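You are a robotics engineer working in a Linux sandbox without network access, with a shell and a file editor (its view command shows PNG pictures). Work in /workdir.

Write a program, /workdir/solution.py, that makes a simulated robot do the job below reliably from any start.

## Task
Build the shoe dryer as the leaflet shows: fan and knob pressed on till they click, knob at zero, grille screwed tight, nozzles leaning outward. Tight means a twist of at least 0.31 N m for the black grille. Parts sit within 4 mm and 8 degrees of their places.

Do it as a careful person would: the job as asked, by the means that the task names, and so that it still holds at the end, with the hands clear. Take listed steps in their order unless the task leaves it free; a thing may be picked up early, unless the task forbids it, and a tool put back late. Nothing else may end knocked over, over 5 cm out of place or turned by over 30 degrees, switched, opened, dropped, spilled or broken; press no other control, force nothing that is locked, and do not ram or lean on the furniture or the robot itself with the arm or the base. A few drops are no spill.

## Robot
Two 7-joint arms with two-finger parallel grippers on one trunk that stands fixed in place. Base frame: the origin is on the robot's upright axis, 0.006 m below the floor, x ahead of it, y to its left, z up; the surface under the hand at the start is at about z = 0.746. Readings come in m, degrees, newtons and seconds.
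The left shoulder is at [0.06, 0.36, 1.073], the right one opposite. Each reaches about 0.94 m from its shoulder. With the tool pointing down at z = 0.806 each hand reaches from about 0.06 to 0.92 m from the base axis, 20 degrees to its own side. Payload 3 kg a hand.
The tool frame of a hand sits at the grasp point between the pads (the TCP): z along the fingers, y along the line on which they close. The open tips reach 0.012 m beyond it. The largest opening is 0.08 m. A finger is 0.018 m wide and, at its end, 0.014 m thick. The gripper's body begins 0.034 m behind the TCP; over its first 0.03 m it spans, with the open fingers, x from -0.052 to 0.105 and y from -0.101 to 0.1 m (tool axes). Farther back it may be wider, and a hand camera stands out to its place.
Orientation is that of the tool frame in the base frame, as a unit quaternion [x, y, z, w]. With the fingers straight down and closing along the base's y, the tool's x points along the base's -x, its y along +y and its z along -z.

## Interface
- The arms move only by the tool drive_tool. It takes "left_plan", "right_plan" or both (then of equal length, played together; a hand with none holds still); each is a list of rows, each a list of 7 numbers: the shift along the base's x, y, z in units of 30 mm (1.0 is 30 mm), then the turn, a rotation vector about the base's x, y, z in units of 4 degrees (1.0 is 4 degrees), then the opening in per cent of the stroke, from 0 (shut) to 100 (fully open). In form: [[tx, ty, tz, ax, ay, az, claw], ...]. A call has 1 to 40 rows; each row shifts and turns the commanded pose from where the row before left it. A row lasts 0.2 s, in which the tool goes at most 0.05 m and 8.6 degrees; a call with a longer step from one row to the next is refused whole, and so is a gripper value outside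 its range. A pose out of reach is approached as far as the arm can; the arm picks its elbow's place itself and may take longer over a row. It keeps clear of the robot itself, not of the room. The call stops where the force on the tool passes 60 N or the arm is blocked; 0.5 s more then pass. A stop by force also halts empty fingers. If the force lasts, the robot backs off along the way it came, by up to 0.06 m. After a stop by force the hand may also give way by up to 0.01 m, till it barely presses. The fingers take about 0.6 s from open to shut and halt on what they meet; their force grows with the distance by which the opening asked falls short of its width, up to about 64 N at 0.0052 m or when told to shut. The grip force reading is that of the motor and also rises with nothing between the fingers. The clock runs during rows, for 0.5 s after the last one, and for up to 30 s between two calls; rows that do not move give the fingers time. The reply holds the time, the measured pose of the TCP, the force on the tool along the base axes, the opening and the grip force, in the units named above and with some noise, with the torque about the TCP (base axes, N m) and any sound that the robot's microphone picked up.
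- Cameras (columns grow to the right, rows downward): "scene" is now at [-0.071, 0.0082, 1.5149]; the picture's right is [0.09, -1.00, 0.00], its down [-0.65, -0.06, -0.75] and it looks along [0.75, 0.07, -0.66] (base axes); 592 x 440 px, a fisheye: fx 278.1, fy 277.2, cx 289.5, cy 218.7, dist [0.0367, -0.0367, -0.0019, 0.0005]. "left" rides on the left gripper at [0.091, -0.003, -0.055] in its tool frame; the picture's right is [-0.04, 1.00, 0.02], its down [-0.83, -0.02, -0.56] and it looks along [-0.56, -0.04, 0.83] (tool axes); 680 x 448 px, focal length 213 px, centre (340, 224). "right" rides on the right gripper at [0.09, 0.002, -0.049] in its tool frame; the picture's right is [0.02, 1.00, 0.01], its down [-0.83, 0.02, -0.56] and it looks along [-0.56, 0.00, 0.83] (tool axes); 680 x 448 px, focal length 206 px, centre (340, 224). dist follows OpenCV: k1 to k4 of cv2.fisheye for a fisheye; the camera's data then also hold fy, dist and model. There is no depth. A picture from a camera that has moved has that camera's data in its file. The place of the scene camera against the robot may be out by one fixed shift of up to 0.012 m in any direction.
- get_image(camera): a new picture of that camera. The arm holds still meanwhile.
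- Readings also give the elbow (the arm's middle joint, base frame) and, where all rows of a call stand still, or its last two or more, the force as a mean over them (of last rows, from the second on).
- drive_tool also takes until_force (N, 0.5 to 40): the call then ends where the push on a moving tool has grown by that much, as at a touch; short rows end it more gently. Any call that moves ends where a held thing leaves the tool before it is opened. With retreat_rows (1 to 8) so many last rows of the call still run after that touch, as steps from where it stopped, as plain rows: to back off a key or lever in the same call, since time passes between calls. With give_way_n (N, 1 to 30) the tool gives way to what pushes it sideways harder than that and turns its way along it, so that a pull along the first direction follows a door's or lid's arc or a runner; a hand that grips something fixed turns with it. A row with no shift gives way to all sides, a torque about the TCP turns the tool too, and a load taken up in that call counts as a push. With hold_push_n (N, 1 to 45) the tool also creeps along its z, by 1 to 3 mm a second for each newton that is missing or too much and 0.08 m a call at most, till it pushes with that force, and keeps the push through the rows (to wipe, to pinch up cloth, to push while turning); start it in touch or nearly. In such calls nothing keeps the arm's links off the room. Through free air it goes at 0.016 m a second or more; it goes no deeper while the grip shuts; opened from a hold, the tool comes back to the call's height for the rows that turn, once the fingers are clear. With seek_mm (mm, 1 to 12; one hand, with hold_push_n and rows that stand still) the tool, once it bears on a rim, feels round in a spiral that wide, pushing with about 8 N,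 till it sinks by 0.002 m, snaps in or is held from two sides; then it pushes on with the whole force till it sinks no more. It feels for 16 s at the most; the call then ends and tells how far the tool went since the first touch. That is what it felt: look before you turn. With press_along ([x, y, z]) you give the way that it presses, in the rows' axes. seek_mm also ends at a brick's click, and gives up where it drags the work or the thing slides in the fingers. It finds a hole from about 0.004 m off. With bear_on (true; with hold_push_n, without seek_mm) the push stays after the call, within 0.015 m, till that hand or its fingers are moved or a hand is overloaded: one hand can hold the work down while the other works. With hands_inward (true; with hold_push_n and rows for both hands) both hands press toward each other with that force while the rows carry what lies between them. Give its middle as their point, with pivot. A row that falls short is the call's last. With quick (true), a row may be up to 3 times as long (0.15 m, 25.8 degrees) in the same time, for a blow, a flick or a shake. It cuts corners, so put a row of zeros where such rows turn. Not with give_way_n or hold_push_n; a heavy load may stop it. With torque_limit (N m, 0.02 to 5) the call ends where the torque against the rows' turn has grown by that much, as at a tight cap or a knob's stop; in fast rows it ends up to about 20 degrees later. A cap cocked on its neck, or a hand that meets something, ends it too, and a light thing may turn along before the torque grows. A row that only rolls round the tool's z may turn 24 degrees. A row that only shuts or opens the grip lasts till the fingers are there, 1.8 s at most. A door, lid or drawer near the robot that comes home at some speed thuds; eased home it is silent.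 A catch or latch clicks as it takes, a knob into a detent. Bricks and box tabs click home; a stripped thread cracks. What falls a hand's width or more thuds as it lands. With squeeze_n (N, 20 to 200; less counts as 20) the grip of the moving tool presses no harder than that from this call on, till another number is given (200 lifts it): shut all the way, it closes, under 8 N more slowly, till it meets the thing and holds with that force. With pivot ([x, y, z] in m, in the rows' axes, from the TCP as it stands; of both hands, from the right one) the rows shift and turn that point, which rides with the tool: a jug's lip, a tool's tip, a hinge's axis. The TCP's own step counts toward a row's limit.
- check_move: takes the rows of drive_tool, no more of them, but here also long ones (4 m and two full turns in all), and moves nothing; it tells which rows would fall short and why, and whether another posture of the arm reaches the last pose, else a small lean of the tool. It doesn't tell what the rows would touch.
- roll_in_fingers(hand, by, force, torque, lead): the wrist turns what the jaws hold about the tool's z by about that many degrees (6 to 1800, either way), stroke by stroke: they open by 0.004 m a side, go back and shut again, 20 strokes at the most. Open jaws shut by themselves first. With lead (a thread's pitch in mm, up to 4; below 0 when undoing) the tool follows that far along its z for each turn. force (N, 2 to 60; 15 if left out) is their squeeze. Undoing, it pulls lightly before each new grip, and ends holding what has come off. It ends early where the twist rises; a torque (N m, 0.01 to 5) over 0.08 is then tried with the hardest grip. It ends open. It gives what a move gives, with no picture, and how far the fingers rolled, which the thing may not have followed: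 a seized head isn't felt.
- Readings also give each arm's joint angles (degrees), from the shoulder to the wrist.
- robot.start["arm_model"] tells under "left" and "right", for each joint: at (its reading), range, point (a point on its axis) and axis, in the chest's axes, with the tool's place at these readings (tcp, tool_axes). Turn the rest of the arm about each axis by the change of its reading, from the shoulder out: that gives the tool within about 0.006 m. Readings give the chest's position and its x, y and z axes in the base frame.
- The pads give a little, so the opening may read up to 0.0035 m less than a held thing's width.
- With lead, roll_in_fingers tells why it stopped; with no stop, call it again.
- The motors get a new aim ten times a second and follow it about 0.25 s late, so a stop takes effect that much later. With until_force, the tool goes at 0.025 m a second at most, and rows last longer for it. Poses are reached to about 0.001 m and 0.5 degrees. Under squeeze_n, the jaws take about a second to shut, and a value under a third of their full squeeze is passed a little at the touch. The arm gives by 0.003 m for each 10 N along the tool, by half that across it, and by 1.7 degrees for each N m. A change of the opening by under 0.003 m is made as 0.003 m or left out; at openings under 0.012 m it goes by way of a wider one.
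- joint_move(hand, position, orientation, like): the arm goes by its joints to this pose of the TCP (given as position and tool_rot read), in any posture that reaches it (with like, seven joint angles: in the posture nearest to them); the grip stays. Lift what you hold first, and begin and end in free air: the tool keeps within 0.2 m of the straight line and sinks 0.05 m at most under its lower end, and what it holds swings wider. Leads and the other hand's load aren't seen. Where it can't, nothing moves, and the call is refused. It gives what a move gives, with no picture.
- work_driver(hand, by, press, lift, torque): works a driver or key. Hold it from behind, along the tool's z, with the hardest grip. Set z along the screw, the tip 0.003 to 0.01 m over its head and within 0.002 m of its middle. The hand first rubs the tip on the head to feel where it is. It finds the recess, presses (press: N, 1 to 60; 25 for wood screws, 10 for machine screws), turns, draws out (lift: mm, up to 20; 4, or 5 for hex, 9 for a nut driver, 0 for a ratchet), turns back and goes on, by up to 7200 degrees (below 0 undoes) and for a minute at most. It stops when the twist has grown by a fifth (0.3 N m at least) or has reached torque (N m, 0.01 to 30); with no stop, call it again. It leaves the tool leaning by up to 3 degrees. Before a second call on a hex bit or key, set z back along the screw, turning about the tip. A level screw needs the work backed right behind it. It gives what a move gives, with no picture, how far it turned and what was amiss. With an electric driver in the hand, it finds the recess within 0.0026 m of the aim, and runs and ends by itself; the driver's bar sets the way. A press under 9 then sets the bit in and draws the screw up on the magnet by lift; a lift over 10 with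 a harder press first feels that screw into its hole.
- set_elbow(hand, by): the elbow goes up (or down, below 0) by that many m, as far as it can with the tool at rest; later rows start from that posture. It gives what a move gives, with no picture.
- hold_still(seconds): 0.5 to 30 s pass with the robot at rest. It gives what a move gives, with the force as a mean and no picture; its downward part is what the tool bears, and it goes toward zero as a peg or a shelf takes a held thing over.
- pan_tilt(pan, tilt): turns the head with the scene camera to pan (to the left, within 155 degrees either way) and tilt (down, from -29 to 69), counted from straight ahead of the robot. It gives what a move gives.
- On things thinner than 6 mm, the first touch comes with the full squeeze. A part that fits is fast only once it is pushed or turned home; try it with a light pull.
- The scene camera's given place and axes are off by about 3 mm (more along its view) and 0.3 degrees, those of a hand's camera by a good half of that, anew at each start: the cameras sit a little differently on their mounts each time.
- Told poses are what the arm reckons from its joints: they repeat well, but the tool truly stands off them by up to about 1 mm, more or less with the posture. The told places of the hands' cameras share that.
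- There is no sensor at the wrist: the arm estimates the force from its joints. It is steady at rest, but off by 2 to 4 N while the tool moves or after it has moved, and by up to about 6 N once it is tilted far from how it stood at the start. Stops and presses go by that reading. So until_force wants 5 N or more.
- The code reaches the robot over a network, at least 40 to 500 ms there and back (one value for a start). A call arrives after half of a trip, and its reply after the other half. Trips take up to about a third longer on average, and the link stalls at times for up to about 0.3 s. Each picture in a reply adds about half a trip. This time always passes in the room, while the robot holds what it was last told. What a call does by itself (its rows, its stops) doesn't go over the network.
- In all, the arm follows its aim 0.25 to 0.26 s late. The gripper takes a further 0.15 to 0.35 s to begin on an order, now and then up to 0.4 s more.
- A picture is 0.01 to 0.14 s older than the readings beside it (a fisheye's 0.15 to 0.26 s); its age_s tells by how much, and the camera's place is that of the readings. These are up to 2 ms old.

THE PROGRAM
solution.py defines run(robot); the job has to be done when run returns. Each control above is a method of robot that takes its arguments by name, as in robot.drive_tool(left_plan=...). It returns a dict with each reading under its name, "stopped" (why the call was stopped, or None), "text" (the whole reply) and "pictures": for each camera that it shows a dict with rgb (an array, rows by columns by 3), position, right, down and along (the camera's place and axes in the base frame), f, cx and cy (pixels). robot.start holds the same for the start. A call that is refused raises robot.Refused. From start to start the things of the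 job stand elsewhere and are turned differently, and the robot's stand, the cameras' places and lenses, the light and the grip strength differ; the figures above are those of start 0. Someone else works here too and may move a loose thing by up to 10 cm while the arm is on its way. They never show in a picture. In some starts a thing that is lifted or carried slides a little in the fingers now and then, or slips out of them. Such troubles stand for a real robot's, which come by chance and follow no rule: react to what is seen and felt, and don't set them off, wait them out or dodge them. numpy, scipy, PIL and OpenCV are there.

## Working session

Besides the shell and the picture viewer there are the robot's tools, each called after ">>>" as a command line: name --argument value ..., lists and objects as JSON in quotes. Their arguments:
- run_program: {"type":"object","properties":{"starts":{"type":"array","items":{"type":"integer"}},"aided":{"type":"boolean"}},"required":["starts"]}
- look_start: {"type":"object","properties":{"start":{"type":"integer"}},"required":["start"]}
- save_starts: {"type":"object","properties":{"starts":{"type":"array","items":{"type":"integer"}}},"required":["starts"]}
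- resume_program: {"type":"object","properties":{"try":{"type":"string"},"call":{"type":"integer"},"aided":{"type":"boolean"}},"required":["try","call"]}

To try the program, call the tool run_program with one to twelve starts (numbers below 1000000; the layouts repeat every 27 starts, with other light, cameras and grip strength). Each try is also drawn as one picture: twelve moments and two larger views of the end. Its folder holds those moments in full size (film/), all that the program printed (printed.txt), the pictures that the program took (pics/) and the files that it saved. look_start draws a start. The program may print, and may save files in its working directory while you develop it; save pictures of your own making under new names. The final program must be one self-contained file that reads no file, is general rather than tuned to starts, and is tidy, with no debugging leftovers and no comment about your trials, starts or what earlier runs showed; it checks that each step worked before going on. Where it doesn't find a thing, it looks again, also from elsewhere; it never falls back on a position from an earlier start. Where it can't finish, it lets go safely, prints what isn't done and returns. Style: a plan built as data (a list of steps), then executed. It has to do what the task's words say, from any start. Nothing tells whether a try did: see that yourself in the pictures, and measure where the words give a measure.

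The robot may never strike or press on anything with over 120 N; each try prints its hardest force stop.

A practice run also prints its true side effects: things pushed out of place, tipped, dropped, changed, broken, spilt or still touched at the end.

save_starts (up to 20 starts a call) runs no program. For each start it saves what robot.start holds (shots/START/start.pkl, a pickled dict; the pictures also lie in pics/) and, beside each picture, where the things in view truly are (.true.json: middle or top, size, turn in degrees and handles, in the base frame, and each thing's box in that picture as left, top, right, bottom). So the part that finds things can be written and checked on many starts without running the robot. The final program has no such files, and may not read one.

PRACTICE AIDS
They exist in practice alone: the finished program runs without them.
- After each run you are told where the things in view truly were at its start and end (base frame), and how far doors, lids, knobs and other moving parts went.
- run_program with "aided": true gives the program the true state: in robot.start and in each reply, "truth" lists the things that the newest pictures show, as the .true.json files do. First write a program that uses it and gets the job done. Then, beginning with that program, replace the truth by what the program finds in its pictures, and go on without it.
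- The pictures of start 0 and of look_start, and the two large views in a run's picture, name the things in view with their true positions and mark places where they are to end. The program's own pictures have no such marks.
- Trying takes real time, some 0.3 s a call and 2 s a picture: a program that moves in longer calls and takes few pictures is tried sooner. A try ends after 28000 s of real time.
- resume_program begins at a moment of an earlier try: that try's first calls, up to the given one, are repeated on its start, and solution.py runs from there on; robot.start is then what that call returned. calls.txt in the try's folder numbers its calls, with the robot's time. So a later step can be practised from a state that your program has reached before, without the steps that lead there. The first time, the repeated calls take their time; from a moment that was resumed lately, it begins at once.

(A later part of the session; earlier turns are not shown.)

```bash
cd /workdir && sed -n 1,400p src/p4.py
```

```text
# ----------------------------------------------------------------------------------------------------- the robot

class Rig:
    """The robot's controls in terms of poses."""

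    def __init__(self, robot):
        self.robot, self.reading = robot, robot.start
        self.mounts = {hand: np.eye(4) for hand in HANDS}
        self.asked = {hand: self.opening(hand) for hand in HANDS}
        self.aim = {hand: self.pose(hand) for hand in HANDS}  # the commanded pose, which the measured one wavers about
        self.idle = {hand: np.zeros(3) for hand in HANDS}     # what the force reads without a touch
        self.clicked = False

    def call(self, control, **arguments):
        try:
            reply = getattr(self.robot, control)(**arguments)
        except self.robot.Refused as refusal:
            raise Setback(f"{control} was refused: {refusal}") from refusal
        self.reading = {**self.reading, **reply}
        heard = reply["text"].partition("heard:")[2].partition("\n")[0]
        self.clicked |= "snap" in heard or "click" in heard
        return reply

    def pose(self, hand):
        return tool_pose(self.reading, hand)

    def opening(self, hand):
        return self.reading[hand + "_gripper_width"] * 1000

    def force(self, hand):
        return np.array(self.reading[hand + "_contact_force"])

    def look(self, hand):
        return View(hand, self.call("get_image", camera=hand)["pictures"][hand], self.reading, self.mounts)

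    def rows(self, hand, changes):
        claw = float(min(100, self.asked[hand] / 0.8))
        return {hand + "_plan": [[*map(float, change / np.repeat((30, 4), 3)), claw] for change in changes]}

    def can_pass(self, hand, poses):
        poses = np.array([self.aim[hand], *poses])[np.linspace(0, len(poses), min(len(poses), 40) + 1).astype(int)]
        return "short" not in self.call("check_move", **self.rows(hand, way(poses[:-1], poses[1:])))["text"]

    def play(self, hand, changes, **options):
        """Drives the tool by rows of shifts and turns. Returns why it was stopped or fell short, if it did."""
        for first in range(0, len(changes), 40):
            reply = self.call("drive_tool", **self.rows(hand, changes[first:first + 40]), **options)
            lag = way(self.pose(hand), reduce(nudged, changes[first:first + 40], self.aim[hand]))
            self.aim[hand] = nudged(self.pose(hand), 0.75 * lag * (not reply["stopped"] and norm(lag) < 2))
            if reply["stopped"] or ("out of reach" in reply["text"] and norm(lag) > 5):
                return reply["stopped"] or "out of reach"
        return None

    def drive(self, hand, *poses, pace=40, **options):
        """Drives the tool through the poses at so many mm a row."""
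        poses = np.array([self.aim[hand], *poses])
        legs = way(poses[:-1], poses[1:])
        times = np.cumsum([0, *np.maximum(norm(legs[:, :3], axis=1) / pace, norm(legs[:, 3:], axis=1) / 8) + 1e-6])
        at = np.interp(np.linspace(0, times[-1], int(times[-1]) + 2), times, np.arange(len(poses)))
        leg = np.minimum(at.astype(int), len(legs) - 1)
        stops = nudged(poses[leg], legs[leg] * (at - leg)[:, None])
        return self.play(hand, way(stops[:-1], stops[1:]), **options)

    def reach(self, hand, pose, pace=20, within=1.1):
        """Goes straight to a pose through free air, and makes up for what the arm falls short of it."""
        for _ in range(3):
            miss = way(self.pose(hand), pose)
            if norm(miss * np.repeat((1, 1.5), 3)) < within:
                return
            stopped = self.drive(hand, pose, pace=pace)
            if stopped and norm(way(self.pose(hand), pose)) > 4 + within:
                raise Setback(f"the {hand} arm stopped: {stopped}")

    def lower(self, hand, pose, force=6):
        """Goes down to a pose till the tool touches something. Returns how far above the pose it stands."""
        self.idle[hand] = self.force(hand)
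        self.drive(hand, pose, pace=5, until_force=force)
        return self.pose(hand)[2, 3] - pose[2, 3]

    def push(self, hand, force, rows=3, **options):
        force = float(force + self.idle[hand][2])
        return self.play(hand, np.zeros((rows, 6)), hold_push_n=force, press_along=[0, 0, -1], **options)

    def twist(self, hand, by):
        """Turns clockwise under a push. Returns whether the torque ended the turn."""
        rows = np.tile((0, 0, 0, 0, 0, -1.6), (int(by / 1.6) + 1, 1))
        return "torque" in (self.play(hand, rows, hold_push_n=20, torque_limit=0.55) or "")

    def bear(self, hand, force):
        """Goes from a touch to a push of so many newtons straight down, or back to a touch."""
        for _ in range(6):
            excess = self.force(hand) - self.idle[hand] - (0, 0, force)
            if norm(excess) < 3 or (not force and excess[2] < 2):
                return
            self.play(hand, [np.append(np.clip(excess * (0.08, 0.08, 0.26), -5, 12), (0, 0, 0))])

    def grip(self, hand, opening):
        self.asked[hand] = opening
        self.play(hand, np.zeros((1, 6)))

    def raise_elbow(self, hand):
        """Swings the elbow back up if it has strayed to a side."""
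        top = links(hand, posture(hand, self.pose(hand))[0])[0][:3, 3]
        stray = top - np.multiply(self.reading[hand + "_elbow"], 1000)
        if norm(stray) > 70 and stray[2] > 10:
            self.call("set_elbow", hand=hand, by=float(stray[2] / 1000))

    def travel(self, hand, goal, terrain, load=()):
        """Goes up, over the terrain and down to the goal. load: points of what the hand holds, in the tool frame."""
        points = np.concatenate([finger_points(self.opening(hand)), finger_points(self.asked[hand]), BODY_POINTS, *load])
        path = terrain.path(hand, self.pose(hand), goal, points)
        if terrain.headroom(moved(self.pose(hand), points), 24) < 10:
            self.drive(hand, path[0], pace=25)
        for stretch in np.array_split(path, len(path) // 14 + 1):
            stopped = self.drive(hand, *stretch)
            if stopped and norm(way(self.pose(hand), stretch[-1])) > 15:
                raise Setback(f"the {hand} arm stopped: {stopped}")
            self.raise_elbow(hand)
        self.reach(hand, within_reach(hand, goal), pace=30, within=2)


# -------------------------------------------------------------------------------------------- what is on the table

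BOARD = 8    # the thickness of the boards that most parts stand on
SURE = 0.33  # the likeness from which a thing counts as seen
# Where a hand looks at first: from the base ahead and to its own side, the tool's turn and tilt, and its distance.
SURVEY = ((0, 30, 70, 15, 230), (-20, 0, -20, -25, 230), (0, 60, -125, 0, 220),
          (20, 330, -85, 12, 290), (20, 330, 0, 15, 290), (40, 330, 60, 0, 280))


class Scene:
    """Finds the base, the leaflet and the parts, and keeps track of them."""

    def __init__(self, rig):
        self.rig, self.base, self.leaflet = rig, None, None
        self.table = 741.0
        self.home = np.eye(4)  # under the base as it was found, with x along that of its axes which leads ahead
        self.shapes, self.loose, self.seated = {}, [], {}
        self.bumps = []   # where the fingers have met something that was not seen
        self.stands = []  # the parts as they stood on their boards

    def things(self, *without):
        return [t for t in (self.base, self.leaflet, *self.loose, *self.seated.values()) if t and t not in without]

    def terrain(self, *without, plus=(), level=None):
        return Terrain([*self.things(*without), *plus], level or self.table, self.bumps, self.home[1, 3])

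    def seat(self, step, about=0):
        return self.base.pose @ shift(*np.multiply(step.seat, self.base.shape.scale)) @ turn(z=about)

    def free_places(self, parts, aside):
        """Poses in which such parts rest on the bare table in front of the base, about so far to either side."""
        shape, rests = parts[0].shape, []
        for pose in [*turn(*np.transpose(shape.kind.rests[:3] + (OVERTURNED,) * shape.kind.reversible)),
                     *(shift(*-part.pose[:3, 3]) @ part.pose for part in map(levelled, parts))]:
            rests += [pose] * all(angle(pose[2], rest[2]) > 15 for rest in rests)
        turned = (turn(z=np.arange(0, 360, 30))[:, None] @ rests).reshape(-1, 4, 4) @ shift(*-shape.middle)
        turned = shift(z=self.table - moved(turned, shape.corners)[..., 2].min(1)) @ turned
        spots = lattice(range(-300, -200, 30), range(-180, 181, 30), 0)
        cost = abs(abs(spots[:, 1]) - aside) + 3 * np.maximum(abs(spots[:, 1]) + spots[:, 0] + 120, 0)
        spots = moved(self.home, spots) * (1, 1, 0)
        taken = np.concatenate([moved(t.pose, t.shape.skin[:500]) for t in self.things()] + self.bumps) * (1, 1, 0)
        cost += 600 * ramp(cKDTree(taken).query(spots)[0], 140, 30) ** 2 + 0.2 * abs(spots[:, 1])
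        return (shift(*spots[np.argsort(cost)[:2]].T)[:, None] @ turned).reshape(-1, 4, 4)

    def board_under(self, part):
        """Spots that lie on the same board as this part, as far as the parts that stood on it tell."""
        mates = [t for t in (part, *self.stands) if (t.middle[1] > self.home[1, 3]) == (part.middle[1] > self.home[1, 3])]
        points = np.concatenate([moved(t.pose, t.shape.corners) for t in mates])
        sides = ConvexHull(points[points[:, 2] < part.foot + 6, :2]).equations
        spots = part.middle[:2] + lattice(*[range(-300, 301, 15)] * 2)
        return spots[(spots @ sides[:, :2].T + sides[:, 2]).max(1) < 0]

    def missing(self):
        wanted = [step.kind for step in PLAN if step.name not in self.seated]
        return [kind for kind in KINDS for _ in range(wanted.count(kind) - sum(t.shape.name == kind for t in self.loose))]

    def fly(self, hand, pose):
        """Takes an empty hand to a pose, high enough for things that have not been found."""
        self.rig.travel(hand, pose, self.terrain(level=self.table + 150))

    def park(self, hand):
        pose = shift(340, 310 * SIDE[hand], 1090) @ DOWN
        if norm(way(self.rig.pose(hand), pose)) > 30:
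            self.fly(hand, pose)

    def look_at(self, hand, x, y, about, tilt, distance):
        """A picture of a spot on the table from as near to the given viewpoint as the hand can get."""
        self.park(OTHER[hand])
        pose = shift(x, y, self.table) @ turn(z=about) @ turn(y=180 - tilt) @ shift(z=-distance)
        inward = (shoulder(hand) - pose[:3, 3]) * (1, 1, 0)
        steps = lattice(np.linspace(-0.2, 0.6, 41), range(0, 200, 20))
        poses = shift(*(steps[:, :1] * inward + steps[:, 1:] * (0, 0, 1)).T) @ pose
        (joints, strain), terrain = posture(hand, poses), self.terrain()
        points = moved(poses, np.concatenate([finger_points(80), BODY_POINTS]))
        free = (terrain.headroom(points, 24) > 30) & terrain.over_table(hand, joints)
        self.rig.asked[hand] = 80
        self.fly(hand, poses[np.argmin(np.where(free, strain + abs(steps) @ (15, 0.02), np.inf))])
        return self.rig.look(hand)

    def search(self, shape, views, area, levels, spread=(3, 3, 3, 4, 4, 10), anyhow=False):
        """The thing of this shape, not yet known, that the views show best; None if they show none."""
        known, found = self.things(), [(0, None)]
        for tumbled in (False, False, True, True)[:1 + 3 * anyhow]:
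            if max(score for score, _ in found) < 1.6 * SURE:
                guesses = sightings(shape, views, known, area, levels, tumbled)[:4]
                found += [recognise(guess, views, known, spread) for guess in guesses]
        score, thing = max(found, key=lambda pair: pair[0])
        return thing if score > SURE * (0.7 if shape.name in ("grille", "base") else 1) else None

    def overview(self):
        """Finds the base and the leaflet roughly, from high above the near side of the table."""
        for hand in HANDS:
            self.rig.drive(hand, shift(z=max(0, 1100 - self.rig.pose(hand)[2, 3])) @ self.rig.pose(hand))
        for ahead, aside in ((480, 220), (540, 300), (430, 170), (520, 180)):
            for hand in HANDS:
                self.fly(hand, shift(ahead, aside * SIDE[hand], 1130) @ turn(y=168))
            views, self.base, self.leaflet = [self.rig.look(hand) for hand in HANDS], None, None
            base = self.search(Shape("base", 0.96), views, ((350, 1000), (-500, 600)), [self.table], (8, 8, 6, 0, 0, 8))
            if base:
                self.base = calibrate(base, views, [])
                self.table = self.base.pose[2, 3]
                self.leaflet = self.search(Shape("leaflet", 1), views, ((600, 1300), (-600, 900)), [self.table + 4],
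                                           (20, 20, 3, 0.3, 0.3, 6))
            if self.leaflet:
                return
        if not self.base:
            raise Setback("the base is not to be seen")

    def survey(self):
        """Looks over the whole table, measures the base and the cameras, and finds the parts."""
        self.loose = []
        self.overview()
        x, y, _ = self.base.middle
        self.home = max(self.base.pose @ turn(z=(0, 90, 180, 270)), key=lambda pose: pose[0, 0])
        views = [self.look_at(hand, x + ahead, y + aside * SIDE[hand], about * SIDE[hand], tilt, distance)
                 for hand in HANDS for ahead, aside, about, tilt, distance in SURVEY]
        self.base = calibrate(as_marked(self.base, views, [], lambda twin: 0), views, [])
        if any((likeness(self.base, [view], []) or 1) < 0.15 for view in views):
            raise Setback("the pictures do not agree on the base")
        self.shapes = {kind: Shape(kind, self.base.shape.scale) for kind in KINDS}
        self.table = self.base.pose[2, 3]
        self.find_missing(views, ((x - 350, x + 400), (y - 650, y + 650)))
        self.base = calibrate(self.base, views, self.loose)
        self.table = self.base.pose[2, 3]
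        self.stands = [Thing(t.shape, t.pose) for t in self.loose if t.foot > self.table + BOARD / 2]

    def find_missing(self, views, area, anyhow=False):
        """Adds the parts that the views show; anyhow: also those that lie askew or on the base."""
        levels = [self.table, self.table + BOARD, self.table + 60 * self.base.shape.scale][:2 + anyhow]
        for kind in self.missing():
            thing = self.search(self.shapes[kind], views, area, levels, anyhow=anyhow)
            if thing:
                self.loose.append(thing)

    def look_around(self, spot, step=None, anyhow=False):
        """Looks at a spot from three sides and brings up to date what is known of the things around it."""
        x, y = spot[:2]
        hand = "left" if y > 0 else "right"
        first = RANDOM.uniform(-105, -65)
        views = [self.look_at(hand, x, y, (first + about) * SIDE[hand], 12, 280) for about in (0, 75, 150)]
        for thing in self.things(self.leaflet):
            least = SURE * (0.9 if thing in self.loose else 0.55)
            if norm(thing.middle[:2] - (x, y)) < 200 and not self.follow(thing, views, least=least):
                self.lose(thing, views)
        if step and step.name not in self.seated and step.kind in self.missing():
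            self.find_seated(step, views)
        self.find_missing(views, ((x - 250, x + 250), (y - 250, y + 250)), anyhow)

    def lose(self, thing, views):
        """Forgets a part that is gone. The base is looked for nearby."""
        if thing is self.base:
            (x, y, _), seated = thing.middle, self.seated
            self.base, self.seated = None, {}
            found = self.search(thing.shape, views, ((x - 200, x + 200), (y - 200, y + 200)), [thing.foot], (8, 8, 1, 0, 0, 8))
            self.base, self.seated = thing, seated
            self.put(thing, (found or thing).pose)
        elif thing.shape.name not in ("fan", "filter", "grille") or "grille" not in self.seated:
            self.loose = [t for t in self.loose if t is not thing]
            self.seated = {name: t for name, t in self.seated.items() if t is not thing}

    def find_seated(self, step, views):
        """Takes the step's part as seated if the views show it in its seat."""
        guess = Thing(self.shapes[step.kind], self.seat(step, step.turns[0]))
        score, thing = recognise(guess, views, self.things(), (1, 1, 3, 1, 1, 5))
        if score > SURE and norm(thing.middle[:2] - guess.middle[:2]) < 4:
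            self.seated[step.name] = thing

    def put(self, thing, pose):
        for seated in self.seated.values() if thing is self.base else ():
            seated.pose = pose @ inv(thing.pose) @ seated.pose
        thing.pose = pose

    def follow(self, thing, views, held=(), least=0.55 * SURE):
        """Corrects the pose of a thing by a little. False where the views don't show it there."""
        others, anchor = [*self.things(thing), *held], None
        if thing is self.base:
            spread = (3, 3, 0.3, 0.01, 0.01, 2)
        elif thing in self.loose:
            spread = (2.5, 2.5, 0.6, 0.3, 0.3, 4)
        else:
            spread, anchor = (0.4, 0.4, 2, 0.6, 0.6, 2), thing.pose @ shift(z=thing.shape.middle[2] * (1 - thing.pose[2, 2]))
        again = fit(thing, views, others, spread, anchor)
        score = likeness(again, views, others, coloured=0.5 * (thing in self.loose))
        if score is not None and score > least:
            self.put(thing, again.pose)
        return score is None or score > least


# ------------------------------------------------------------------------------------------------------- the job

class Job:
    """Carries out the steps of the plan."""

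    def __init__(self, robot):
        self.rig = Rig(robot)
        self.scene = Scene(self.rig)
        self.grips, self.done = {}, set()
        self.holder = None   # the hand that holds a part
        self.held = None     # that part, with its pose in the tool frame
        self.picked = None   # the same part as it stood before
        self.concern = None  # the spot to look at after a setback
        self.aside = []      # parts that have been put out of the way
        self.unseen = []     # the kinds of part that the last search did not find
        self.sunk = 0        # how far the thread has drawn its part down

    def run(self):
        setbacks = dict.fromkeys(PLAN, 0)
        for step in iter(self.next_step, None):
            try:
                self.prepare(step, setbacks[step])
                if step is self.next_step():
                    self.carry_out(step)
            except Setback as setback:
                print(f"{step.name}: {setback}")
                setbacks[step] += 1
                if setbacks[step] > 6:
                    return

    def next_step(self):
        self.done &= set(self.scene.seated)
        return next((step for step in PLAN if step.name not in self.done), None)

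    def withdraw(self):
        for action in (self.let_go, *(lambda hand=hand: self.scene.park(hand) for hand in HANDS)):
            try:
                action()
            except Setback as setback:
                print(f"withdrawing: {setback}")

    def prepare(self, step, setbacks):
        """Frees the hands and makes sure that the parts are known."""
        scene, concern = self.scene, self.concern
        self.let_go()
        if not scene.shapes:
            scene.survey()
        if concern is not None:
            scene.look_around(concern, step, anyhow=setbacks > 0)
        self.concern = None
        for ahead, aside in ((0, 0), (0, -300), (0, 300), (-200, -200), (-200, 200), (150, -450), (0, 500)):
            at_hand = step.name in scene.seated or any(thing.shape.name == step.kind for thing in scene.loose)
            if at_hand and scene.missing() in ([], self.unseen):
                break
            scene.look_around(moved(scene.home, (ahead, aside, 0))[0], step, anyhow=True)
        self.unseen = scene.missing()

    def carry_out(self, step):
        for _ in range(8):
            if step.name not in self.scene.seated:
                part, moves = self.route(step)
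                for move in moves:
                    getattr(self, move.action)(step, move, part)
        if step.name not in self.scene.seated:
            raise Setback("the part was set down too often")
        getattr(self, step.finish)(step, self.scene.seated[step.name])
        self.done.add(step.name)
        self.concern, self.rig.clicked = None, False
        if not self.next_step():
            self.scene.look_around(self.scene.base.middle)

    # Choosing the moves

    def grips_of(self, shape):
        if shape.name not in self.grips:
            self.grips[shape.name] = Grips(shape)
        return self.grips[shape.name]

    def pick_costs(self, parts, *without):
        terrains = (self.scene.terrain(part, *without, level=min(part.foot, self.scene.table + BOARD)) for part in parts)
        return np.concatenate([self.grips_of(p.shape).costs([p.pose], t, from_above) for p, t in zip(parts, terrains)])

    def in_the_way(self, parts, further=True):
        """Yields the things that bar the most open grip on any of these parts, and then those that hem them in."""
        scene = self.scene
        near = [t for t in (*scene.loose, scene.base) if t not in parts and min(norm(t.middle - p.middle) for p in parts) < 350]
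        free = self.pick_costs(parts, *near)
        bars = [np.isinf(self.pick_costs(parts, *(t for t in near if t is not thing))) for thing in near]
        best = np.argmin(free + sum(bar * (8 if t in (scene.base, *self.aside) else 4) for t, bar in zip(near, bars)))
```

```bash
cd /workdir && sed -n 400,800p src/p4.py
```

```text
        best = np.argmin(free + sum(bar * (8 if t in (scene.base, *self.aside) else 4) for t, bar in zip(near, bars)))
        barring = [thing for thing, bar in zip(near, bars) if bar.flat[best] and free.flat[best] < np.inf]
        yield from barring
        for thing in barring if further else ():
            yield from self.in_the_way([thing], further=False)

    def forethought(self, step):
        """Yields the things that have to be moved while the dryer is still low."""
        scene, to_come = self.scene, [s for s in PLAN if s.name not in self.scene.seated]
        parts = [Thing(scene.shapes[s.kind], scene.seat(s, s.turns[0])) for s in to_come]
        bare, built = scene.terrain(*scene.loose), scene.terrain(*scene.loose, plus=parts)
        if any(Router(self.grips_of(p.shape), "insert", [p.pose], bare).cost.min() > 3 for s, p in zip(to_come, parts) if s.onto):
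            yield scene.base
        for part in scene.loose if parts[to_come.index(step)].top > scene.base.top + 50 else ():
            now, later = (self.grips_of(part.shape).costs([part.pose], terrain, from_above).min() for terrain in (bare, built))
            if later >= max(4, now + 1) and part not in self.aside:
                yield part
                yield from self.in_the_way([part])

    def route(self, step):
        """The thing to take next for this step and the moves to make with it."""
        scene, shape = self.scene, self.scene.shapes[step.kind]
        parts = [thing for thing in scene.loose if thing.shape is shape]
        if not parts:
            raise Setback("the part is not to be seen")
        for found in filter(None, map(self.way_aside, self.forethought(step))):
            return found
        seats = scene.seat(step, step.turns)
        if shape.kind.reversible:
            seats = np.concatenate([seats, seats @ shape.about_middle(turn(*OVERTURNED))])
        router = Router(self.grips_of(shape), "insert", seats, scene.terrain())
        turns = Rotation.random(400, random_state=RANDOM).as_rotvec(degrees=True)
        in_air = shift(450, np.clip(scene.home[1, 3] / 2, -50, 120), scene.table + 210) @ turn(*turns.T) @ shift(*-shape.middle)
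        on_table = scene.free_places(parts, 0)
        return router.route(parts, self.pick_costs(parts), on_table, in_air) or self.make_room(parts)

    def make_room(self, parts):
        for found in filter(None, map(self.way_aside, self.in_the_way(parts))):
            return found
        self.concern, self.aside, self.scene.bumps = parts[0].middle, [], []
        raise Setback("no hand can bring the part to its seat")

    def way_aside(self, thing):
        """The thing and the moves that bring it to the free front of the table; None where there are none."""
        scene, grips, picks = self.scene, self.grips_of(thing.shape), self.pick_costs([thing])[0]
        if thing is scene.base:
            place = shift(*-45 * scene.home[:3, 0]) @ thing.pose
            blocked = Terrain(scene.loose, scene.table).headroom(moved(place, thing.shape.skin), 2) < 0
            total = np.where(blocked or place[0, 3] < scene.home[0, 3] - 110, np.inf, picks + grips.askew)
            h, g = np.unravel_index(total.argmin(), total.shape)
            moves = [Move("draw", HANDS[h], g, place)]
        else:
            router = Router(grips, "set_down", scene.free_places([thing], 150), scene.terrain())
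            total = picks + router.cost
            h, g = np.unravel_index(total.argmin(), total.shape)
            moves = [Move("pick", HANDS[h], g, thing.pose), *router.chain[h, g]]
        if total.min() == np.inf or self.aside.count(thing) > 1:
            return None
        self.aside.append(thing)
        return thing, moves

    def best_grip(self, part):
        """The hand and the grip with which to work on a part where it is."""
        grips = self.grips_of(part.shape)
        total = self.pick_costs([part])[0] + grips.askew + grips.poorness
        if total.min() == np.inf:
            raise Setback("no hand gets at the part")
        h, g = np.unravel_index(total.argmin(), total.shape)
        return HANDS[h], g

    # Keeping an eye on things

    @property
    def carried(self):
        return Thing(self.held.shape, self.rig.pose(self.holder) @ self.held.pose)

    def check_hold(self):
        self.concern = self.carried.middle
        if self.rig.opening(self.holder) < 5:
            self.holder = self.held = None
            raise Setback("the part has left the fingers")

    def follow_held(self, view):
        """Measures how the part sits in the fingers."""
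        self.check_hold()
        part, tool, others = self.carried, self.rig.pose(self.holder), self.scene.things()
        steady, slid = (fit(part, [view], others, spread, tool)
                        for spread in ((0.3, 0.7, 0.2, 0.3, 0.1, 0.7), (3, 0.7, 4, 1, 6, 1.5)))
        scores = [likeness(thing, [view], others, coloured=0) or SURE for thing in (steady, slid)]
        spots = [view.pixel(moved(view.inward @ thing.pose, part.shape.core)) for thing in (steady, slid)]
        if max(scores) < 0.5 * SURE:
            raise Setback("the part does not sit in the fingers as it should")
        has_slid = scores[1] > scores[0] + 0.06 and np.percentile(norm(spots[1] - spots[0], axis=1), 80) > 3
        part = slid if has_slid else steady
        try:
            self.check_marks(part, view, others)
        finally:
            self.held.pose = inv(tool) @ part.pose

    def check_marks(self, part, view, others):
        marked = as_marked(part, [view], others, lambda twin: 0.04 * (norm(way(part.pose, twin.pose)[3:]) < 15))
        misread, part.pose = norm(way(part.pose, marked.pose)[3:]) > 15, marked.pose
        if misread:
            self.concern = None
            raise Setback(f"the {part.shape.name} is turned another way than it seemed")

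    def watch(self, hand, *things):
        """Takes a picture and follows the held part and these things in it."""
        view = self.rig.look(hand)
        if self.held:
            self.follow_held(view)
        for thing in things:
            self.concern = thing.middle
            if not self.scene.follow(thing, [view], [self.carried] if self.held else []):
                raise Setback(f"the {thing.shape.name} is not where it was")
            if thing in self.scene.loose:
                self.check_marks(thing, view, self.scene.things(thing))
        return view

    # Handling a part

    def approach(self, hand, part, grip, opening):
        """Brings the open fingers down to a grip on the part. Returns by how much they have stopped short."""
        rig, scene = self.rig, self.scene
        watched = [scene.base] * (part in scene.seated.values()) + [part]
        self.concern = part.middle
        scene.park(OTHER[hand])
        rig.asked[hand] = opening
        rise = max(part.top - (part.pose @ grip)[2, 3], 0)
        rig.travel(hand, shift(z=rise + 35) @ part.pose @ grip, scene.terrain())
        self.watch(hand, *watched)
        rig.reach(hand, within_reach(hand, shift(z=rise + 18) @ part.pose @ grip))
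        for _ in range(2):
            short = rig.lower(hand, part.pose @ grip)
            if short < 2:
                break
        self.watch(hand, *watched)
        return short

    def close_on(self, hand, width):
        self.rig.grip(hand, 0)
        if not -5 < self.rig.opening(hand) - width < 3:
            self.rig.grip(hand, width + Grips.SLACK)
            raise Setback("the fingers did not close on the part")

    def take_hold(self, hand, part, g):
        rig, grips = self.rig, self.grips_of(part.shape)
        short = self.approach(hand, part, grips.poses[g], grips.openings[g])
        tips = moved(rig.pose(hand), finger_points(rig.opening(hand)))
        if short > np.clip((part.top - tips[:, 2].min()) / 2.5, 4, 8):
            self.scene.bumps.append(tips[tips[:, 2] < tips[:, 2].min() + 3])
            raise Setback("the fingers met something on the way down")
        rig.reach(hand, shift(z=short + 0.5 if short > 1.5 else 0) @ part.pose @ grips.poses[g], pace=5)
        self.close_on(hand, grips.widths[g])

    def lift_off(self, hand, part):
        """Opens the fingers and lifts them off the part."""
        rig = self.rig
        rig.bear(hand, 0)
        rig.grip(hand, rig.opening(hand) + Grips.SLACK + 1)
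        rig.drive(hand, within_reach(hand, shift(z=part.top + 35 - rig.pose(hand)[2, 3]) @ rig.pose(hand)), pace=12)

    def release(self):
        """Leaves the held part where it is, and returns it."""
        self.rig.bear(self.holder, 0)
        hand, part = self.holder, self.held
        part.pose = self.carried.pose
        self.holder = self.held = None
        self.lift_off(hand, part)
        return part

    def carry(self, place):
        """Takes the held part to a pose in free air."""
        try:
            self.rig.travel(self.holder, place @ inv(self.held.pose), self.scene.terrain(),
                            [moved(self.held.pose, self.held.shape.skin[:400])])
        finally:
            self.check_hold()

    def let_go(self):
        """Puts a part that is still held down on the table, in the way that takes the least tipping."""
        if not self.held:
            return
        self.check_hold()
        hand, places = self.holder, self.scene.free_places([self.picked], 0)
        tools = places @ inv(self.held.pose)
        cost = self.scene.terrain().cost(hand, shift(z=3) @ tools, np.full(len(tools), self.rig.opening(hand) + Grips.SLACK))
        place = places[np.argmin(np.minimum(cost, 50) + 5 * tools[:, 2, 2])]
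        self.carry(shift(z=30) @ place)
        self.rig.lower(hand, shift(z=-10) @ place @ inv(self.held.pose))
        self.scene.loose.append(self.release())

    # The moves

    def pick(self, step, move, part):
        rig, hand = self.rig, move.hand
        self.take_hold(hand, part, move.grip)
        self.scene.loose.remove(part)
        self.picked = Thing(part.shape, part.pose)
        self.holder, self.held, part.pose = hand, part, inv(rig.pose(hand)) @ part.pose
        start, before = rig.pose(hand), self.watch(hand)
        pegged = part.shape.kind.hollow and abs(self.picked.pose[2, 2]) > 0.98 and self.picked.foot > self.scene.table + BOARD / 2
        for lifted in shift(z=(16, 21, 26)) @ start:
            rig.reach(hand, lifted, pace=6, within=3)
            if not (ground_follows(self.picked, before, self.watch(hand)) and pegged):
                return
            rig.lower(hand, start, 10)
            self.pull_off(hand, lifted)
        rig.lower(hand, start, 10)
        self.scene.loose.append(self.release())
        raise Setback("the part does not come off its peg")

    def pull_off(self, hand, lifted):
        """Pulls the held part off a tight peg while the other hand holds the board down."""
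        rig, helper = self.rig, OTHER[hand]
        rig.grip(helper, 0)
        path = self.way_to_board(helper)
        if path:
            stopped = rig.drive(helper, *path, pace=25)
            if not stopped:
                rig.lower(helper, shift(z=-22 - BOARD) @ path[-1])
                rig.bear(helper, 45)
                rig.drive(hand, lifted, pace=3)
            reached = np.argmin([norm(way(rig.pose(helper), pose)) for pose in path])
            rig.drive(helper, *path[reached::-1], pace=25)
            self.scene.park(helper)

    def way_to_board(self, hand):
        """Poses that lead the free hand past the other one to just over the board, close to the held part; or None."""
        rig, part = self.rig, self.picked
        terrain = self.scene.terrain(plus=[part], level=part.foot)
        board = self.scene.board_under(part)
        turns = lattice(range(0, 360, 20), range(-45, 61, 15))
        tools = (shift(*board.T, part.foot + 17)[:, None] @ turn(z=turns[:, 0]) @ turn(y=180 + turns[:, 1])).reshape(-1, 4, 4)
        remote = norm(tools[:, :2, 3] - (part.middle[:2] + 2 * board.mean(0)) / 3, axis=1)
        cost = terrain.cost(hand, tools, np.zeros(len(tools))) + remote / 12
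        points, into = np.concatenate([finger_points(0.0), BODY_POINTS]), inv(rig.pose(self.holder))

        def passes(poses):
            return np.min(gaps_to_gripper(moved(into @ poses, points), rig.opening(self.holder))) > 14

        def path_to(goal):
            path = terrain.path(hand, rig.pose(hand), goal, points)
            return [*path, *shift(z=np.linspace((path[-1] - goal)[2, 3], 0, 8)) @ goal]

        goals = filter(passes, shift(z=15) @ tools[np.argsort(cost)[:np.isfinite(cost).sum()]])
        return next((path for path in islice(filter(passes, map(path_to, goals)), 80) if rig.can_pass(hand, path)), None)

    def draw(self, step, move, base):
        """Slides the base over the table."""
        rig, hand = self.rig, move.hand
        self.take_hold(hand, base, move.grip)
        start = rig.pose(hand)
        rig.drive(hand, move.place @ inv(base.pose) @ start, pace=5, until_force=25)
        self.scene.put(base, shift(*(rig.pose(hand) - start)[:2, 3]) @ base.pose)
        self.lift_off(hand, base)
        self.scene.look_around(base.middle)

    def set_down(self, step, move, part):
        rig, hand = self.rig, move.hand
        self.carry(shift(z=25) @ move.place)
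        self.watch(hand)
        tool = move.place @ inv(self.held.pose)
        rig.reach(hand, shift(z=14) @ tool)
        rig.lower(hand, shift(z=-8) @ tool)
        self.scene.loose.append(self.release())
        part.pose = shift(z=part.foot - self.scene.table if part.foot > self.scene.table + 4 else 0) @ move.place
        self.watch(hand, part)

    def hand_over(self, step, move, part):
        rig, giver, taker, grips = self.rig, self.holder, move.hand, self.grips_of(part.shape)
        grip = grips.poses[move.grip]
        self.scene.park(taker)
        self.carry(shift(y=120 * SIDE[giver]) @ move.place)
        self.watch(giver)
        rig.asked[taker] = grips.openings[move.grip] + 6
        rig.travel(taker, move.place @ grip @ shift(z=-50), self.scene.terrain())
        rig.reach(giver, move.place @ inv(self.held.pose))
        for back in (-25, 0):
            self.check_hold()
            seen = fit(self.carried, [rig.look(taker)], [], (1.5, 1.5, 1.5, 1, 1, 1))
            rig.reach(taker, seen.pose @ grip @ shift(z=back), pace=8)
        self.close_on(taker, grips.widths[move.grip])
        self.holder, part.pose = taker, inv(rig.pose(taker)) @ seen.pose
        rig.grip(giver, rig.opening(giver) + 16)
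        rig.drive(giver, rig.pose(giver) @ shift(z=-55), pace=12)
        for hand in (giver, taker):
            rig.drive(hand, shift(y=80 * SIDE[hand]) @ rig.pose(hand))
        self.scene.park(giver)
        self.watch(taker)

    def insert(self, step, move, part):
        """Lowers the part into its seat. On the rim of a firm seat it feels its way, on a wobbly one it tries close by."""
        rig, scene, hand = self.rig, self.scene, move.hand
        carriers = [scene.base] + ([scene.seated[step.onto]] if step.onto else [])
        local, depth = inv(carriers[-1].pose) @ move.place, step.depth * part.shape.scale
        entered = max(0.62 * depth, depth - 4)
        self.carry(shift(z=depth + 22) @ move.place)
        rig.clicked = False
        for attempt in range(30 if step.onto else 5):
            self.watch(hand, *carriers)
            tool = shift(*RANDOM.normal(0, 0.8 * ramp(attempt, 1, 6), 2)) @ carriers[-1].pose @ local @ inv(self.held.pose)
            rig.reach(hand, shift(z=depth + 5) @ tool, pace=10)
            if attempt:
                if rig.lower(hand, shift(z=-7) @ tool) - 7 > entered and not step.onto:
                    rig.push(hand, 8, seek_mm=4)
                    rig.bear(hand, 0)
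                self.check_hold()
                if -5 < (rig.pose(hand) - tool)[2, 3] < entered:
                    break
                rig.drive(hand, shift(z=depth + 5 - (rig.pose(hand) - tool)[2, 3]) @ rig.pose(hand), pace=5, until_force=8)
        else:
            raise Setback("the part does not go in")
        for force in (12, 20, 30):
            if (rig.pose(hand) - tool)[2, 3] > 2.2 and step.finish == "rest":
                rig.bear(hand, force)
        height = max(0, (rig.pose(hand) - tool)[2, 3])
        scene.seated[step.name] = self.release()
        part.pose = shift(z=height) @ carriers[-1].pose @ local
        self.gauge(step, hand, part)

    # Finishing a step

    def gauge(self, step, hand, part):
        """Sees how high a part stands in its seat."""
        scene = self.scene
        view, others = self.watch(hand, scene.base), scene.things(part)
        heights = np.arange(0, step.depth, 1.5) + scene.seat(step)[2, 3] - part.foot
        part.pose = max(shift(z=heights) @ part.pose, key=lambda pose: (
            likeness(Thing(part.shape, pose), [view], others, coloured=0) or 0) - 0.001 * pose[2, 3])
        if not scene.follow(part, [view]):
            raise Setback("the part is not in its seat")

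    def rest(self, step, part):
        """Makes sure that the part is right down in its seat."""
        for force in (15, 30, 45, None):
            if part.foot - self.scene.seat(step)[2, 3] < 2.5:
                return
            if force:
                hand, g = self.best_grip(part)
                self.take_hold(hand, part, g)
                self.rig.bear(hand, force)
                self.lift_off(hand, part)
                self.gauge(step, hand, part)
        raise Setback("the part does not go right down")

    def click(self, step, part):
        """Presses on the part with shut fingers till it clicks."""
        rig, grips = self.rig, self.grips_of(part.shape)
        if rig.clicked:
            return
        hand, g = self.best_grip(part)
        tips = moved(grips.poses[g], finger_points(0.0))
        lowest = tips[tips[:, 2] < tips[:, 2].min() + 1].mean(0)
        self.approach(hand, part, shift(*2 * part.shape.middle - lowest - (0, 0, 1)) @ grips.poses[g], 0)
        for force in (15, 30, 42, 52):
            if not rig.clicked:
                rig.bear(hand, force)
        self.lift_off(hand, part)
        if not rig.clicked:
            raise Setback("there was no click")

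    def screw(self, step, part):
        """Turns the part clockwise, as far as the wrist goes with each grip, till it is tight."""
        rig, grips = self.rig, self.grips_of(part.shape)
        straight = np.flatnonzero(grips.askew < 0.01)
        for _ in range(7):
            ways = [(LIMITS[hand][1, 5] - joints[5], hand, g) for hand in HANDS for g in straight
                    for joints, strain in [posture(hand, part.pose @ grips.poses[g])] if strain < np.inf]
            if not ways:
                raise Setback("no hand gets at the part")
            room, hand, g = max(ways, key=lambda w: w[0] + 200 * np.sign(SIDE[w[1]] * (part.middle[1] + 20)))
            self.take_hold(hand, part, g)
            rig.push(hand, 20)
            start = rig.pose(hand)
            tight = rig.twist(hand, min(room, 240)) and rig.twist(hand, 14)
            self.sunk += (start - rig.pose(hand))[2, 3]
            part.pose = rig.pose(hand) @ inv(start) @ part.pose
            self.lift_off(hand, part)
            if tight and self.sunk > 1.2:
                return
        raise Setback("the thread does not take")


def run(robot):
    job = Job(robot)
    job.run()
    job.withdraw()
    left = [step.name for step in PLAN if step.name not in job.done]
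    print("Not done: " + ", ".join(left) if left else "The shoe dryer is built.")
```

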